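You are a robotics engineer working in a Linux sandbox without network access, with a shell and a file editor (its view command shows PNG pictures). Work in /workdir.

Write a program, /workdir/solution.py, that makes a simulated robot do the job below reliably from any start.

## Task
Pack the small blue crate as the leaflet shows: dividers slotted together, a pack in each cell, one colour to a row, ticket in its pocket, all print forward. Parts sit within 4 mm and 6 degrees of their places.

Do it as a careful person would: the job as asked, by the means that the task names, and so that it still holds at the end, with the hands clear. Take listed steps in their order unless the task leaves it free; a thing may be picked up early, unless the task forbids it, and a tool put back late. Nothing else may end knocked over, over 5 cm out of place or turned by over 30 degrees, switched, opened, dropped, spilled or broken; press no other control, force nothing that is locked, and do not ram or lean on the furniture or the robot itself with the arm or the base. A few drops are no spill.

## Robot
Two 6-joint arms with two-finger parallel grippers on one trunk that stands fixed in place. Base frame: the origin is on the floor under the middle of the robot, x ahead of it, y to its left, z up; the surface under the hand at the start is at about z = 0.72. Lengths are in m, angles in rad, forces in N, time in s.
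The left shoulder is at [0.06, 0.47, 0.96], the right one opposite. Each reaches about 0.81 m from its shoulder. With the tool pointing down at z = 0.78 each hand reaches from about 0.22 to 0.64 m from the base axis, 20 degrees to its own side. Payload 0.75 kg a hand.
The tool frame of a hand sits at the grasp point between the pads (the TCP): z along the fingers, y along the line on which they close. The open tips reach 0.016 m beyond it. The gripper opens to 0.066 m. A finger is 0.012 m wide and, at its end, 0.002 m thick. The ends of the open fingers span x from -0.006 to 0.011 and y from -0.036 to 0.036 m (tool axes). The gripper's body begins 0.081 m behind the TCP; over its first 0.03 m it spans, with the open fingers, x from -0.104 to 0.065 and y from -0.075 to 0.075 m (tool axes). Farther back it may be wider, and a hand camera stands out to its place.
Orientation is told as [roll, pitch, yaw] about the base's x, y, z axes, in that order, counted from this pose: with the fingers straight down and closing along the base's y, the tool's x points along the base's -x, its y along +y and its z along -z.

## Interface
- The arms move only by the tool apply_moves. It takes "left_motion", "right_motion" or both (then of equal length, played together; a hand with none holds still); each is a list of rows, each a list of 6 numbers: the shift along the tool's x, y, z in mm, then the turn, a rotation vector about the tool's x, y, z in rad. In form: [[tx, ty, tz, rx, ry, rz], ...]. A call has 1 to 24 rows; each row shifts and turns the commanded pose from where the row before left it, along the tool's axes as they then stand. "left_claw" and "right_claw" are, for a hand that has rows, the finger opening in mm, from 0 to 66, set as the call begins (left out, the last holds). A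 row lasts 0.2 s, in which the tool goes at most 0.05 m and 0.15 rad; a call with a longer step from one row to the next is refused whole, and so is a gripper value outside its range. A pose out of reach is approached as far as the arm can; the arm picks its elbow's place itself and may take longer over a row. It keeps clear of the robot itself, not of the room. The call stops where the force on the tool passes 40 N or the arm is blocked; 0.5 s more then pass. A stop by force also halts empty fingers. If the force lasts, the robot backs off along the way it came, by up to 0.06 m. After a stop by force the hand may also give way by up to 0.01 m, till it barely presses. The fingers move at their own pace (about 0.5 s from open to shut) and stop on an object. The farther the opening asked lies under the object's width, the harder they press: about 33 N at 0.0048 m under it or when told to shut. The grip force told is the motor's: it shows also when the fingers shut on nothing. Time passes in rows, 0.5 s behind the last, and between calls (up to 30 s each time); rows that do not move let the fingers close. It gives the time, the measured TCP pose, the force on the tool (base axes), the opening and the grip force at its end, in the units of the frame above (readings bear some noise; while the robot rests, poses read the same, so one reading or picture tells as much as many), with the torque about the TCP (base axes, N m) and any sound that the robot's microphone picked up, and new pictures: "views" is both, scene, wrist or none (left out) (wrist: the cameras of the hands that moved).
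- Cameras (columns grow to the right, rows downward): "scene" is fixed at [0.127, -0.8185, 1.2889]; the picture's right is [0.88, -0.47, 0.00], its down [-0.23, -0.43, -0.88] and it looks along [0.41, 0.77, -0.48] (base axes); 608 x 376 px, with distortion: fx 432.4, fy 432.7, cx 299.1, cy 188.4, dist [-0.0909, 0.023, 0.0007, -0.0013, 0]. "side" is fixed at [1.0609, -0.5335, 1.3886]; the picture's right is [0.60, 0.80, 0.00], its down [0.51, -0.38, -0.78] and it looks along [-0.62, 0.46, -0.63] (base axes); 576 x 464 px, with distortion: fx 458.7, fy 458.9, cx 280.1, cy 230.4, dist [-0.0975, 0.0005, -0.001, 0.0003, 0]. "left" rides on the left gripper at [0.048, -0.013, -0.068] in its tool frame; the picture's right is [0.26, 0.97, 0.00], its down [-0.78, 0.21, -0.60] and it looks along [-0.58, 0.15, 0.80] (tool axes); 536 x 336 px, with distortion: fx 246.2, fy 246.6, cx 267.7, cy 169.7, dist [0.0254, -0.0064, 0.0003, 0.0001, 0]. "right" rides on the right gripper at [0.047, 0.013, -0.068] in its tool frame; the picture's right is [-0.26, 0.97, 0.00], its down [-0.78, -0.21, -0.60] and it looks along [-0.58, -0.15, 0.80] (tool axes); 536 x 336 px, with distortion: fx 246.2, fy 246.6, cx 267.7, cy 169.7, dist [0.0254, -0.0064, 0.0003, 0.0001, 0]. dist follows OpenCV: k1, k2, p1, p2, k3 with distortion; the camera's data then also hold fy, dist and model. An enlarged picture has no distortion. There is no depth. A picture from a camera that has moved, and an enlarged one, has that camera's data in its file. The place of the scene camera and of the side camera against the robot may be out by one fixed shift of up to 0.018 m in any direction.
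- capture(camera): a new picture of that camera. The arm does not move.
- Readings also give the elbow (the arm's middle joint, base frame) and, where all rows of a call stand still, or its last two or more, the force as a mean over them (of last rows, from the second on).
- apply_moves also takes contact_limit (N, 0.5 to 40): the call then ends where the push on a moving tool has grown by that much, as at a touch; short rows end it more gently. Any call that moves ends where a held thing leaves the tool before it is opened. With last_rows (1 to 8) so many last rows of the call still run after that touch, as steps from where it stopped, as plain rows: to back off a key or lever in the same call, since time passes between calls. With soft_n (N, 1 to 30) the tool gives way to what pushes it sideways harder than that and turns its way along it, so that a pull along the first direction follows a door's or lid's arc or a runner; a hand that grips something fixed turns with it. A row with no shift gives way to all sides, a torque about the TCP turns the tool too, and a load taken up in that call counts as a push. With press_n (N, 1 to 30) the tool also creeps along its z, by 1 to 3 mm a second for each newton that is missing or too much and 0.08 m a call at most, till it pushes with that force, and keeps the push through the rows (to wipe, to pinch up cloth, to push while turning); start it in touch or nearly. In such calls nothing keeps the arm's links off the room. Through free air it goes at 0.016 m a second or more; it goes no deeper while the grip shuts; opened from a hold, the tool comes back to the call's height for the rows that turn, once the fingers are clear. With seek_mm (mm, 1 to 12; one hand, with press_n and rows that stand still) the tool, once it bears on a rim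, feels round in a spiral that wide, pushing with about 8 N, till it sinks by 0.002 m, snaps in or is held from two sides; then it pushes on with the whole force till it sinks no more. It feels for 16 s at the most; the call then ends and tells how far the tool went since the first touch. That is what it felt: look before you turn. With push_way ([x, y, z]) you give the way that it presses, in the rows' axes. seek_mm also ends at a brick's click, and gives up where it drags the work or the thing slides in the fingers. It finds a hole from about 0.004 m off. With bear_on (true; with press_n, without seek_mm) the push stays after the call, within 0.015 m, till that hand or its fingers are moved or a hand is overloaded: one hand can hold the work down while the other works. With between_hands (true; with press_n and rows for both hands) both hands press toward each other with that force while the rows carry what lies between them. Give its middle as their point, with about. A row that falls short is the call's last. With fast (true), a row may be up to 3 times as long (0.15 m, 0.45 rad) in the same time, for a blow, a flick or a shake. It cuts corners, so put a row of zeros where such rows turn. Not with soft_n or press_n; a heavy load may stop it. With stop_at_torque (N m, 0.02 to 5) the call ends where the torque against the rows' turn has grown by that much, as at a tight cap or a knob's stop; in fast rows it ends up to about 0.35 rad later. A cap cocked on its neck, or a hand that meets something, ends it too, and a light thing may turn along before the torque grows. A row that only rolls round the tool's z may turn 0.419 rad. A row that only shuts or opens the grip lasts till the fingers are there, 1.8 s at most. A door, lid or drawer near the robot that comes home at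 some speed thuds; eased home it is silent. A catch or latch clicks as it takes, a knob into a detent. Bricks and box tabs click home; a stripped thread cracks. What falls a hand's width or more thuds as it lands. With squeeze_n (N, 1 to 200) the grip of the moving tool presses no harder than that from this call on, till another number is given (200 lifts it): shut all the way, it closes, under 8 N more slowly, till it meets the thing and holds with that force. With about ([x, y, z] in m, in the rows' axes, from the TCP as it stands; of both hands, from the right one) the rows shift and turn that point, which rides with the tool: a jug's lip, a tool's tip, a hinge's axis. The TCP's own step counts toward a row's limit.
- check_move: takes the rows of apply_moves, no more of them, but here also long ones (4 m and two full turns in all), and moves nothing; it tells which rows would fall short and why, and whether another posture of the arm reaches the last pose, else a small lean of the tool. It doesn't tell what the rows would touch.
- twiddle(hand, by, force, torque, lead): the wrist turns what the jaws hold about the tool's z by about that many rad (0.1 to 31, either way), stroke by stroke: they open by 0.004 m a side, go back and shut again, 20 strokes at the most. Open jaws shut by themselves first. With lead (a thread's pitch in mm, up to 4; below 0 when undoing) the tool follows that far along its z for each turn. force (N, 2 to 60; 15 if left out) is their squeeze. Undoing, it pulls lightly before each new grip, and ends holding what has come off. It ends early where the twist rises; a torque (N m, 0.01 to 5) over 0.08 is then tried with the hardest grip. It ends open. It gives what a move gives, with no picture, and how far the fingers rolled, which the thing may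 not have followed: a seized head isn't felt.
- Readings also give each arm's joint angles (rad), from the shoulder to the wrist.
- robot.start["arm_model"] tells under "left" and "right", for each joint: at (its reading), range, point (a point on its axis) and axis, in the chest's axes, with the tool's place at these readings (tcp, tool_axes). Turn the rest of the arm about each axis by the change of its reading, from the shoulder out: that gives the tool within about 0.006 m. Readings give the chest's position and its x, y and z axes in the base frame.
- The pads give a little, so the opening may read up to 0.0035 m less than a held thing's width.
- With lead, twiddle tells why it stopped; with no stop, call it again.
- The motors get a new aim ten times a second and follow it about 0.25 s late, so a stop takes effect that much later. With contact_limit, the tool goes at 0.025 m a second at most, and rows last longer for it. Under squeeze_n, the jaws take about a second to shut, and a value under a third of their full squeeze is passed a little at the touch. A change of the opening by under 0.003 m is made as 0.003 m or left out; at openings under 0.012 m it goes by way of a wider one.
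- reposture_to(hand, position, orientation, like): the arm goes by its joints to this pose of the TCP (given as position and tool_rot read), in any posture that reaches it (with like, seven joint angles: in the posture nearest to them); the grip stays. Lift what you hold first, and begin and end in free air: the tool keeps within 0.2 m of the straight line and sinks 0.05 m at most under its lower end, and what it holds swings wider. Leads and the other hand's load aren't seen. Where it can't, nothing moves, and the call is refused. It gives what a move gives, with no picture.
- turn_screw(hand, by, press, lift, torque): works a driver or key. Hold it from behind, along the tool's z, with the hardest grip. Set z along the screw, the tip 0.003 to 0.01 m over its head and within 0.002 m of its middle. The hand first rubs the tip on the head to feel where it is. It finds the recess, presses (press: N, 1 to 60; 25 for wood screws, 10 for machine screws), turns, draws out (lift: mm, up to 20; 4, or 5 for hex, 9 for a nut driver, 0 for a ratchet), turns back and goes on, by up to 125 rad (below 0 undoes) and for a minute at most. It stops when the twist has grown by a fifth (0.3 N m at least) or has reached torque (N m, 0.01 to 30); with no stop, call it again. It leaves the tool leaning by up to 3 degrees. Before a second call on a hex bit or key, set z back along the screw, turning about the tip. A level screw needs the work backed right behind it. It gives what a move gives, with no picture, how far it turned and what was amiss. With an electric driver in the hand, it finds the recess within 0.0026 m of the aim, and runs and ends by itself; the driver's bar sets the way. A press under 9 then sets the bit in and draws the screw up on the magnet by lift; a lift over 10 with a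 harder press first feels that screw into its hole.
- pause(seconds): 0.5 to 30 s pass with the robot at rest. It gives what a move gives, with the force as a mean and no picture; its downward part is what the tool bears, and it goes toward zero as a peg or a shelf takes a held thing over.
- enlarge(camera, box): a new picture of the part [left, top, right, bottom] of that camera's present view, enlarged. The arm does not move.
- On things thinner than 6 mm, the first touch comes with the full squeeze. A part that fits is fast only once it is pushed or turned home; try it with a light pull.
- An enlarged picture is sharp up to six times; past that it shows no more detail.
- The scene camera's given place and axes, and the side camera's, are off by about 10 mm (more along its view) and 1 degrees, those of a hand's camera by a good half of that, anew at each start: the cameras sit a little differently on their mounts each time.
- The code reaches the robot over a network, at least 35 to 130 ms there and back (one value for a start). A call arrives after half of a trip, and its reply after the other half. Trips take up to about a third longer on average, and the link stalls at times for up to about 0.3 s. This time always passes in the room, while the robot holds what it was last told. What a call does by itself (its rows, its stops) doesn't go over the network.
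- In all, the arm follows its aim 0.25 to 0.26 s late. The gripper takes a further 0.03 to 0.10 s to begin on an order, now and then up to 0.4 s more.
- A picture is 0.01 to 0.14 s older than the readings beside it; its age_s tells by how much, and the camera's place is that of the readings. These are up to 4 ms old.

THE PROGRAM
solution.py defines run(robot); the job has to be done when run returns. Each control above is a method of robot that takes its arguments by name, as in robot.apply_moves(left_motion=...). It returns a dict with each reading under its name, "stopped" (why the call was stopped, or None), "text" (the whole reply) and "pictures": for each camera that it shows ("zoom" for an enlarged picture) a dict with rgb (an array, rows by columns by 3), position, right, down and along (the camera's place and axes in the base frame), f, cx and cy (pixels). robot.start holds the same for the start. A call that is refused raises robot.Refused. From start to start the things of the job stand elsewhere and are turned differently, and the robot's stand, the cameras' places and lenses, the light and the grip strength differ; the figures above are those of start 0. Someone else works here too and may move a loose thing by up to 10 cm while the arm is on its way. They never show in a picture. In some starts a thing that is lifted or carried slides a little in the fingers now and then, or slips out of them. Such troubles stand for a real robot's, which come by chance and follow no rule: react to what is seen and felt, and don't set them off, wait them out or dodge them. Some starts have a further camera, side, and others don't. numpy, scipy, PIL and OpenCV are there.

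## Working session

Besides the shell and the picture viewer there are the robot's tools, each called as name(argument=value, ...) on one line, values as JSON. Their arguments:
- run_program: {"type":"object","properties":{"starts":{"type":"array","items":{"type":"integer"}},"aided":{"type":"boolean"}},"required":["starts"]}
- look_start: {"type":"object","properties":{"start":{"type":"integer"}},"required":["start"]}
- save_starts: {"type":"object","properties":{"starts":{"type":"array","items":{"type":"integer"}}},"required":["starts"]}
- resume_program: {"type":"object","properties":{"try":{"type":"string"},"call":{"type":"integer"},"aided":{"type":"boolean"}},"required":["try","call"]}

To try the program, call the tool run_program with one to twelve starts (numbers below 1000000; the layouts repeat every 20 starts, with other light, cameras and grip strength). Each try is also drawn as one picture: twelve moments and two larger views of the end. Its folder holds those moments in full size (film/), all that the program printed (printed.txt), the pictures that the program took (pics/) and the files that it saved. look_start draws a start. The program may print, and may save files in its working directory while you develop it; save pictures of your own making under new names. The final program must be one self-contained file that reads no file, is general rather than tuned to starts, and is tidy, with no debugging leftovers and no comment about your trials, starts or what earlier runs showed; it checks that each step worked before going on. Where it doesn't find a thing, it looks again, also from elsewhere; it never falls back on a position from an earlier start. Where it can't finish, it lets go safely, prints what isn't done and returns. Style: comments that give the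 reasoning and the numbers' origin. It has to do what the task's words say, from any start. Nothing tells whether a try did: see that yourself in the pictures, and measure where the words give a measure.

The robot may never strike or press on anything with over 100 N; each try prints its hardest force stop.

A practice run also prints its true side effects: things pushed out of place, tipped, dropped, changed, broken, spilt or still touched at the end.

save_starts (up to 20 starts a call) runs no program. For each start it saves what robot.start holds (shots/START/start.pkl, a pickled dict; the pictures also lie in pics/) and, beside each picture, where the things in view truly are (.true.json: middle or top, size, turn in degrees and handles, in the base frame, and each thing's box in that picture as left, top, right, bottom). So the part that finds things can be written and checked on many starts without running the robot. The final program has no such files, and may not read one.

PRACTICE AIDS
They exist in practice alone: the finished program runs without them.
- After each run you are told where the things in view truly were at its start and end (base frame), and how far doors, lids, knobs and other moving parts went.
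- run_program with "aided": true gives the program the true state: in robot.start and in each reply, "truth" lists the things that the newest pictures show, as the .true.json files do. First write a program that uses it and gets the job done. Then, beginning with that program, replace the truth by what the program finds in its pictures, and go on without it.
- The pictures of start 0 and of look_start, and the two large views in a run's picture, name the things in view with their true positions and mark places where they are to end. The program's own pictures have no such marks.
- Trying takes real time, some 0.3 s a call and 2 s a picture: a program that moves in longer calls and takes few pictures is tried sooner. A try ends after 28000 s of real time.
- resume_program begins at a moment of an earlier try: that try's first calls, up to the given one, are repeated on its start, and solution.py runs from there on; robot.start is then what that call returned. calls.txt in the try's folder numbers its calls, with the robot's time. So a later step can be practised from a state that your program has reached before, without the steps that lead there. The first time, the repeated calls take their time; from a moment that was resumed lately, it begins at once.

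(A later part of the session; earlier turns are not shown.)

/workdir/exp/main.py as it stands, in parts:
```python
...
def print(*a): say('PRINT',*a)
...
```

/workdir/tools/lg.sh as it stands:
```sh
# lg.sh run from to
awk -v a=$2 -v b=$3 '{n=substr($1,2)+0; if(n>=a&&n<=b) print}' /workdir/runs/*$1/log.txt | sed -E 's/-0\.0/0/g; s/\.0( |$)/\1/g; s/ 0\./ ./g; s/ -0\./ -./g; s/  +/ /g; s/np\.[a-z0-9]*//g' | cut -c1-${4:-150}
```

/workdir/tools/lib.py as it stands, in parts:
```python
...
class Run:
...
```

```bash
cd /workdir/tools; sh lg.sh 020_start203 240 435 150; echo; sh lg.sh 020_start192 250 360 150;  python - <<'EOF'
from lib import *
for run,a,b in (('020_start203',328,440),('020_start192',290,325)):
  R=Run(run)
  for n,name,k,r in R.D['calls']:
    if a<=n<=b and name=='apply_moves' and 'right_motion' in k:
        print(n, k.get('right_claw',''), r['right_position'], r['right_grip_width'], np.round(r['right_contact_force']),end=' | ')
  print()
EOF
```

```text
[243] inspected .88 .45/778 print 1.00
[243] judged long divider .05 [-0.1 -.1 .2 -.1 . . ]
[243] inspected .84 .58/851 print 1.00
[243] judged long divider .06 [-0.5 -. .2 -.1 . -.1]
[243] short divider right from 536 -257.7 729.6 0 -.1 5 to 46 0 6 0 0 90 grip -2.1 0 61.8 179 0 18.8
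[249] stands -.2 -4.2 -.1 0 .1 0 .93 .15/43
[249] TROUBLE INJECT ('offcentre', 2)
[258] aloft grip 22 0 4.3 0 .2 0 .77 .65/504 .72/492 .74/912 .80/791 .75/1095
[263] stage 0 -.2 -.4 -.9 -.1 -.1 -.1 | grip 22.3 0 4.1 0 .1 0 .80 .71/521 .80/440 .73/729 .80/734 .74/959 room .33
[268] stage 1 -.6 .5 -1.2 -.1 0 0 | grip 22.2 0 4.2 0 .1 0 .80 .72/498 .81/424 .74/674 .81/742 .74/933 room .32
[273] stage 2 0 .2 -.2 -.1 .1 .1 | grip 22.2 0 4.2 0 .1 0 .83 .66/464 .82/401 .76/616 .79/731 .75/931 room .31
[278] stage 3 -1.1 -.5 -.9 .2 -.1 .1 | grip 22.2 0 4.2 0 .1 0 .76 .65/373 .80/331 .76/639 .80/731 .76/943 room .29
[283] stage 4 -.7 .3 -.8 -.1 0 .1 | grip 22.2 0 4.2 0 .1 0 .73 .62/261 .82/253 .76/670 .78/680 .76/955 room .26
[290] stands -1 -.2 .2 .1 0 -.1 .91 .80/305
[291] judged short divider .11 [-1.3 .2 .2 -. -. . ]
[291] short divider right from 539.2 -297.7 729.5 .1 -.2 5 to -46 0 6 0 0 90 grip -4.1 0 61.1 176.1 0 37.4
[294] stands -.3 -3.7 -.1 0 .2 .1 .94 .08/44
[294] TROUBLE INJECT ('offcentre', 3)
[303] aloft grip 18.1 0 7.7 0 .1 0 .77 .67/477 .77/570 .69/680 .79/693 .74/983
[313] stage 0 .1 0 -1.6 .1 -.1 .1 | grip 18.5 0 7.9 0 0 0 .76 .63/492 .84/387 .77/518 .77/613 .75/939 room 01
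[322] stage 1 .5 -.5 1.2 -.2 .2 -.1 | grip 17.2 0 10.1 0 0 0 .77 .65/476 .84/336 .79/544 .74/598 .75/939 room .03
[330] stage 2 .3 1.3 -3.7 -.2 .1 0 | grip 18.5 0 8 0 .1 0 .85 .73/450 .84/316 .77/547 .78/629 .75/926 room .07
[340] stage 2 .4 .2 -1.5 0 0 .2 | grip 18.5 0 7.9 0 .1 0 .85 .73/455 .86/325 .77/547 .77/612 .76/943 room .09
[345] stage 3 -.3 -.7 -1.2 -.1 0 -.1 | grip 18.5 0 7.9 0 .1 0 .83 .67/370 .86/312 .76/580 .75/584 .76/923 room .08
[356] stage 4 .8 .9 21.6 .3 -.7 0 | grip 18.5 0 8.2 0 .7 0 .83 .64/257 .82/264 .73/538 .74/522 .75/886 room .02
[361] stage 3 .5 .1 -2.3 0 .7 .1 | grip 18.6 0 7.5 0 .7 0 .80 .72/349 .85/300 .64/500 .72/568 .73/875 room .06
[372] stage 4 .5 .3 21.6 .7 -.5 0 | grip 18.4 0 8.3 0 1.3 0 .83 .61/241 .82/262 .75/546 .76/536 .75/890 room .01
[379] stage 3 .1 .2 -1.4 .3 .1 0 | grip 18.3 0 8 0 1.3 0 .78 .70/341 .85/311 .66/500 .71/541 .73/875 room .05
[390] stage 4 .2 .5 21.4 .6 -.6 -.2 | grip 18.3 0 8.3 0 1.8 0 .82 .51/229 .83/258 .73/536 .72/519 .75/891 room 01
[399] stage 3 .1 .6 3 -.1 .2 -.1 | grip 17.4 0 9.7 0 2 0 .78 .70/356 .84/320 .66/495 .68/533 .72/864 room .00
[411] stage 4 -.3 .4 21.4 1 -.4 -.3 | grip 18.2 0 8.4 0 2.5 0 .84 .55/239 .83/261 .73/534 .73/514 .74/884 room 03
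[411] TROUBLE a short divider has slid so that its place is out of reach
[411] PRINT Setback: a short divider has slid so that its place is out of reach.
[431] PRINT Setback: the right hand does not open.

[253] stands -1 -.1 .1 .1 .1 0 .92 .48/241
[254] judged short divider .14 [-0.5 -.5 .1 . . -.1]
[254] short divider right from 380.6 -393.9 729.1 0 0 9.2 to 46 0 6 0 0 90 grip 0 0 62 0 180 0
[257] stands -.6 -.6 -.1 0 0 .1 1.00 1.00/58
[257] TROUBLE INJECT ('offcentre', 3)
[266] aloft grip -19.6 0 1.3 0 0 0 .76 .48/370 .74/407 .76/879 .81/1106 .79/755
[271] stage 0 .1 -.1 .1 .1 .1 .3 | grip -19.9 0 1.1 0 0 0 .77 .54/352 .83/354 .78/848 .81/1069 .76/744 room .65
[276] stage 1 .1 .1 .6 .2 .1 .1 | grip -19.8 0 1.1 0 0 0 .83 .61/351 .83/302 .79/862 .83/1082 .77/749 room .63
[281] stage 2 .2 -.1 -.2 .1 0 .1 | grip -19.9 0 1.2 0 .1 0 .81 .46/296 .80/249 .78/866 .81/1060 .77/741 room .61
[286] stage 3 .6 -.4 -1.5 .1 -.2 0 | grip -19.7 0 1.3 0 .1 0 .76 .53/204 .79/198 .80/888 .81/1049 .77/743 room .59
[297] stage 4 -1 1 13.3 .3 -.4 0 | grip -20.1 0 1.2 0 1.5 0 .89 .31/117 .90/121 .79/860 .79/1004 .77/726 room .50
[307] CRATE LOST .07/16 .19/210 .20/244 .24/218
[307] CRATE LOST .07/16 .19/210 .20/244 .24/218
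[307] CRATE LOST .07/16 .19/210 .20/244 .24/218
[307] CRATE LOST .07/16 .19/210 .20/244 .24/218
[307] CRATE LOST .07/16 .19/210 .20/244 .24/218
[308] CRATE LOST .07/16 .19/210 .20/244 .24/218
[309] TROUBLE the crate is not where it was
[309] PRINT Setback: the crate is not where it was.
[334] inspected .80 .50/749 print 1.00
[334] judged long divider .13 [-0. .4 .3 -. . -.1]
[334] inspected .85 .73/794 print 1.00
[334] judged long divider .13 [-0.1 -.5 .2 -. . -. ]
[334] inspected .81 .52/416 print 1.00
[334] judged short divider .05 [ .8 -. . . -. . ]
[334] inspected .92 .42/493 print 1.00
[334] judged short divider .08 [ .3 -.1 .3 . -.1 .2]
[351] print green pack -.30
[351] print green pack -.52
[354] print green pack -.44
[354] print yellow pack -.71
[354] print yellow pack -.41
[354] print yellow pack -.55
[354] print red pack -.77
[354] print red pack -.84
[354] print red pack -.85
[357] print ticket .59
[357] green pack left from 232.4 381.9 726.4 0 -.2 -77.5 to 126.1 -153.5 0 0 0 74.6 grip 0 0 128 0 180 0
331  [0.4556, 0.0437, 0.8476] 0.0023 [ 6. 11.  0.] | 332  [0.4553, 0.0423, 0.8515] 0.0023 [ 6. 10.  0.] | 333  [0.4551, 0.044, 0.8573] 0.0023 [-4. -6. -2.] | 334  [0.4561, 0.0455, 0.8568] 0.0023 [ 3.  3. -1.] | 335  [0.4558, 0.0432, 0.8521] 0.0023 [-2. -4. -1.] | 336  [0.4563, 0.0442, 0.8511] 0.0023 [ 4.  6. -1.] | 341  [0.4556, 0.0434, 0.8375] 0.0023 [ 2.  3. -1.] | 346  [0.4583, 0.0482, 0.8085] 0.0023 [ -8. -12.   4.] | 347  [0.4586, 0.0482, 0.8083] 0.0023 [-2. -2. 10.] | 348  [0.4587, 0.0482, 0.8083] 0.0023 [ 3.  6. 13.] | 349  [0.4587, 0.0482, 0.8084] 0.0023 [-6. -9.  8.] | 350  [0.4588, 0.0483, 0.8083] 0.0023 [-4. -3. 13.] | 351  [0.459, 0.0482, 0.8083] 0.0023 [-2. -1. 13.] | 352  [0.459, 0.0482, 0.8083] 0.0023 [-3. -2. 13.] | 357  [0.4587, 0.0464, 0.8364] 0.0023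 [4. 7. 1.] | 362  [0.4602, 0.0503, 0.8082] 0.0023 [ -9. -12.   9.] | 363  [0.4602, 0.0503, 0.808] 0.0023 [ 4.  8. 14.] | 364  [0.4604, 0.0503, 0.808] 0.0023 [ 2.  5. 14.] | 365  [0.4603, 0.0502, 0.8081] 0.0023 [-6. -8. 10.] | 366  [0.4597, 0.0494, 0.8084] 0.0023 [-4. -6. 10.] | 367  [0.4606, 0.0496, 0.8083] 0.0023 [-3. -2. 13.] | 368  [0.4605, 0.0495, 0.8083] 0.0023 [-3. -5. 10.] | 373  [0.458, 0.0466, 0.8254] 0.0023 [ 4. 10. -1.] | 374  [0.4592, 0.0479, 0.8342] 0.0023 [-6. -7. -1.] | 375  [0.4602, 0.0489, 0.8372] 0.0023 [-3. -4. -1.] | 380  [0.4628, 0.0514, 0.8083] 0.0023 [ -7. -12.   5.] | 381  [0.464, 0.0528, 0.8081] 0.0023 [ 4.  6. 10.] | 382  [0.4632, 0.0524, 0.8086] 0.0023 [ -5. -10.   4.] | 383  [0.4629, 0.0521, 0.8086] 0.0023 [-1. -3.  6.] | 384  [0.4629, 0.0519, 0.8085] 0.0023 [-5. -9.  7.] | 385  [0.4629, 0.0519, 0.8084] 0.0023 [-1. -1. 13.] | 386  [0.4628, 0.0516, 0.8081] 0.0023 [ 2.  3. 11.] | 391  [0.4609, 0.0487, 0.8255] 0.0023 [-5. -7. -1.] | 392  [0.4622, 0.0491, 0.8274] 0.0023 [-1. -2. -4.] | 393  [0.4627, 0.0506, 0.8316] 0.0023 [5. 7. 1.] | 394  [0.4632, 0.0516, 0.8343] 0.0023 [ 3.  4. -0.] | 395  [0.4636, 0.0523, 0.8402] 0.0023 [ -6. -10.   0.] | 400  [0.4672, 0.0563, 0.8079] 0.0023 [-0.  4. 19.] | 401  [0.4671, 0.056, 0.808] 0.0023 [ 7. 11.  6.] | 402  [0.4657, 0.0549, 0.8107] 0.0023 [-0. -1.  2.] | 403  [0.4654, 0.0552, 0.8102] 0.0023 [ -6. -11.   0.] | 404  [0.465, 0.0547, 0.8084] 0.0023 [1. 2. 3.] | 405  [0.4665, 0.0565, 0.8079] 0.0023 [4. 8. 8.] | 406  [0.4659, 0.056, 0.8078] 0.0023 [1. 2. 6.] | 407  [0.4653, 0.0556, 0.8079] 0.0023 [-2. -3.  2.] | 412  [0.4654, 0.0556, 0.8078] 0.0023 [4. 7. 6.] | 413  [0.4658, 0.0561, 0.8093] 0.0023 [ -7. -12.   2.] | 414 14 [0.4663, 0.057, 0.8144] 0.0038 [-5. -8.  1.] | 415 0 [0.4664, 0.0567, 0.8137] 0.0031 [2.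 3. 1.] | 416  [0.4641, 0.0553, 0.8117] 0.0031 [6. 8. 1.] | 417 14 [0.4638, 0.0544, 0.8079] 0.0038 [ 3.  5. -0.] | 418 0 [0.4638, 0.0545, 0.8082] 0.0031 [-3. -5.  0.] | 419  [0.463, 0.0545, 0.8129] 0.0031 [ -7. -11.   0.] | 420 14 [0.4631, 0.0539, 0.8111] 0.0038 [-1. -1. -1.] | 421 0 [0.4625, 0.0536, 0.8085] 0.0031 [ 3.  3. -0.] | 422  [0.4614, 0.0527, 0.8084] 0.0031 [ 6. 11.  3.] | 423 14 [0.4613, 0.0527, 0.8087] 0.0038 [-3. -4. -1.] | 424 0 [0.4611, 0.0527, 0.809] 0.0031 [-6. -7.  0.] | 425  [0.4601, 0.0521, 0.8081] 0.0031 [ 6. 11.  5.] | 426 14 [0.46, 0.052, 0.8081] 0.0038 [4. 6. 2.] | 427 0 [0.4597, 0.0519, 0.8083] 0.0031 [-3. -6.  1.] | 428  [0.4592, 0.0518, 0.8118] 0.0031 [5. 6. 1.] | 429 14 [0.4587, 0.0511, 0.8089] 0.0038 [4. 5. 0.] | 430 0 [0.4587, 0.0512, 0.8089] 0.0031 [1. 1. 0.] | 431  [0.4577, 0.0503, 0.8091] 0.0031 [-2. -3.  1.] | 432  [0.4577, 0.0504, 0.8086] 0.0031 [4. 6. 2.] | 433  [0.4585, 0.0507, 0.8085] 0.0029 [ -7. -11.   1.] | 434 14 [0.4584, 0.0505, 0.8087] 0.0038 [-3. -5. -0.] | 435 0 [0.4586, 0.0506, 0.8081] 0.0031 [5. 9. 2.] | 436  [0.4573, 0.0496, 0.8093] 0.0031 [5. 8. 0.] | 437 14 [0.457, 0.0493, 0.8087] 0.0038 [-2. -5.  0.] | 438 0 [0.4571, 0.0495, 0.8087] 0.0031 [ 2.  4. -0.] | 439  [0.4566, 0.0491, 0.8116] 0.0031 [5. 8. 0.] | 440 14 [0.4567, 0.0493, 0.8125] 0.0038 [-3. -4. -0.] | 
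290  [0.3043, -0.0495, 0.8015] 0.0018 [-6. -9. 14.] | 291  [0.3043, -0.0494, 0.8015] 0.0018 [-5. -6. 15.] | 292  [0.3044, -0.0493, 0.8013] 0.0018 [-2. -4. 20.] | 293  [0.3044, -0.0494, 0.8013] 0.0018 [ 2.  3. 19.] | 298  [0.3002, -0.0541, 0.829] 0.0018 [ 1.  2. -4.] | 299  [0.3033, -0.0523, 0.8333] 0.0018 [ 1.  1. -4.] | 300  [0.3018, -0.0518, 0.8328] 0.0018 [-1. -1. -6.] | 301  [0.3043, -0.0522, 0.8352] 0.0018 [ 2.  4. -4.] | 302  [0.3034, -0.0517, 0.8354] 0.0018 [ 2.  3. -4.] | 303  [0.3033, -0.0518, 0.837] 0.0018 [ 0.  1. -5.] | 310  [0.303, -0.0521, 0.8368] 0.0018 [-1. -2. -4.] | 311  [0.3015, -0.0545, 0.8243] 0.0018 [ 0.  0. -6.] | 312  [0.3033, -0.0518, 0.8255] 0.0018 [ 1.  2. -3.] | 313  [0.302, -0.0532, 0.8158] 0.0018 [ 2.  1. -2.] | 314  [0.3034, -0.0508, 0.8183] 0.0018 [-1.  1. -1.] | 315  [0.303, -0.0517, 0.8101] 0.0018 [ 1.  3. -2.] | 316  [0.3028, -0.0515, 0.8056] 0.0018 [ 0.  0. -1.] | 317  [0.3034, -0.0508, 0.8031] 0.0018 [-1. -1.  2.] | 318  [0.3038, -0.05, 0.8028] 0.0018 [-1. -2.  9.] | 319 14 [0.3051, -0.0494, 0.8026] 0.0138 [-0. -0.  1.] | 320  [0.3053, -0.0508, 0.9811] 0.0138 [ 0. -0. -0.] | 322  [0.2303, -0.0622, 1.0409] 0.0138 [-1. -1. -2.] | 323 66 [0.2301, -0.0626, 1.0411] 0.066 [-0. -2. -2.] | 325  [0.3422, -0.1463, 1.0359] 0.066 [2. 3. 1.] | 
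```

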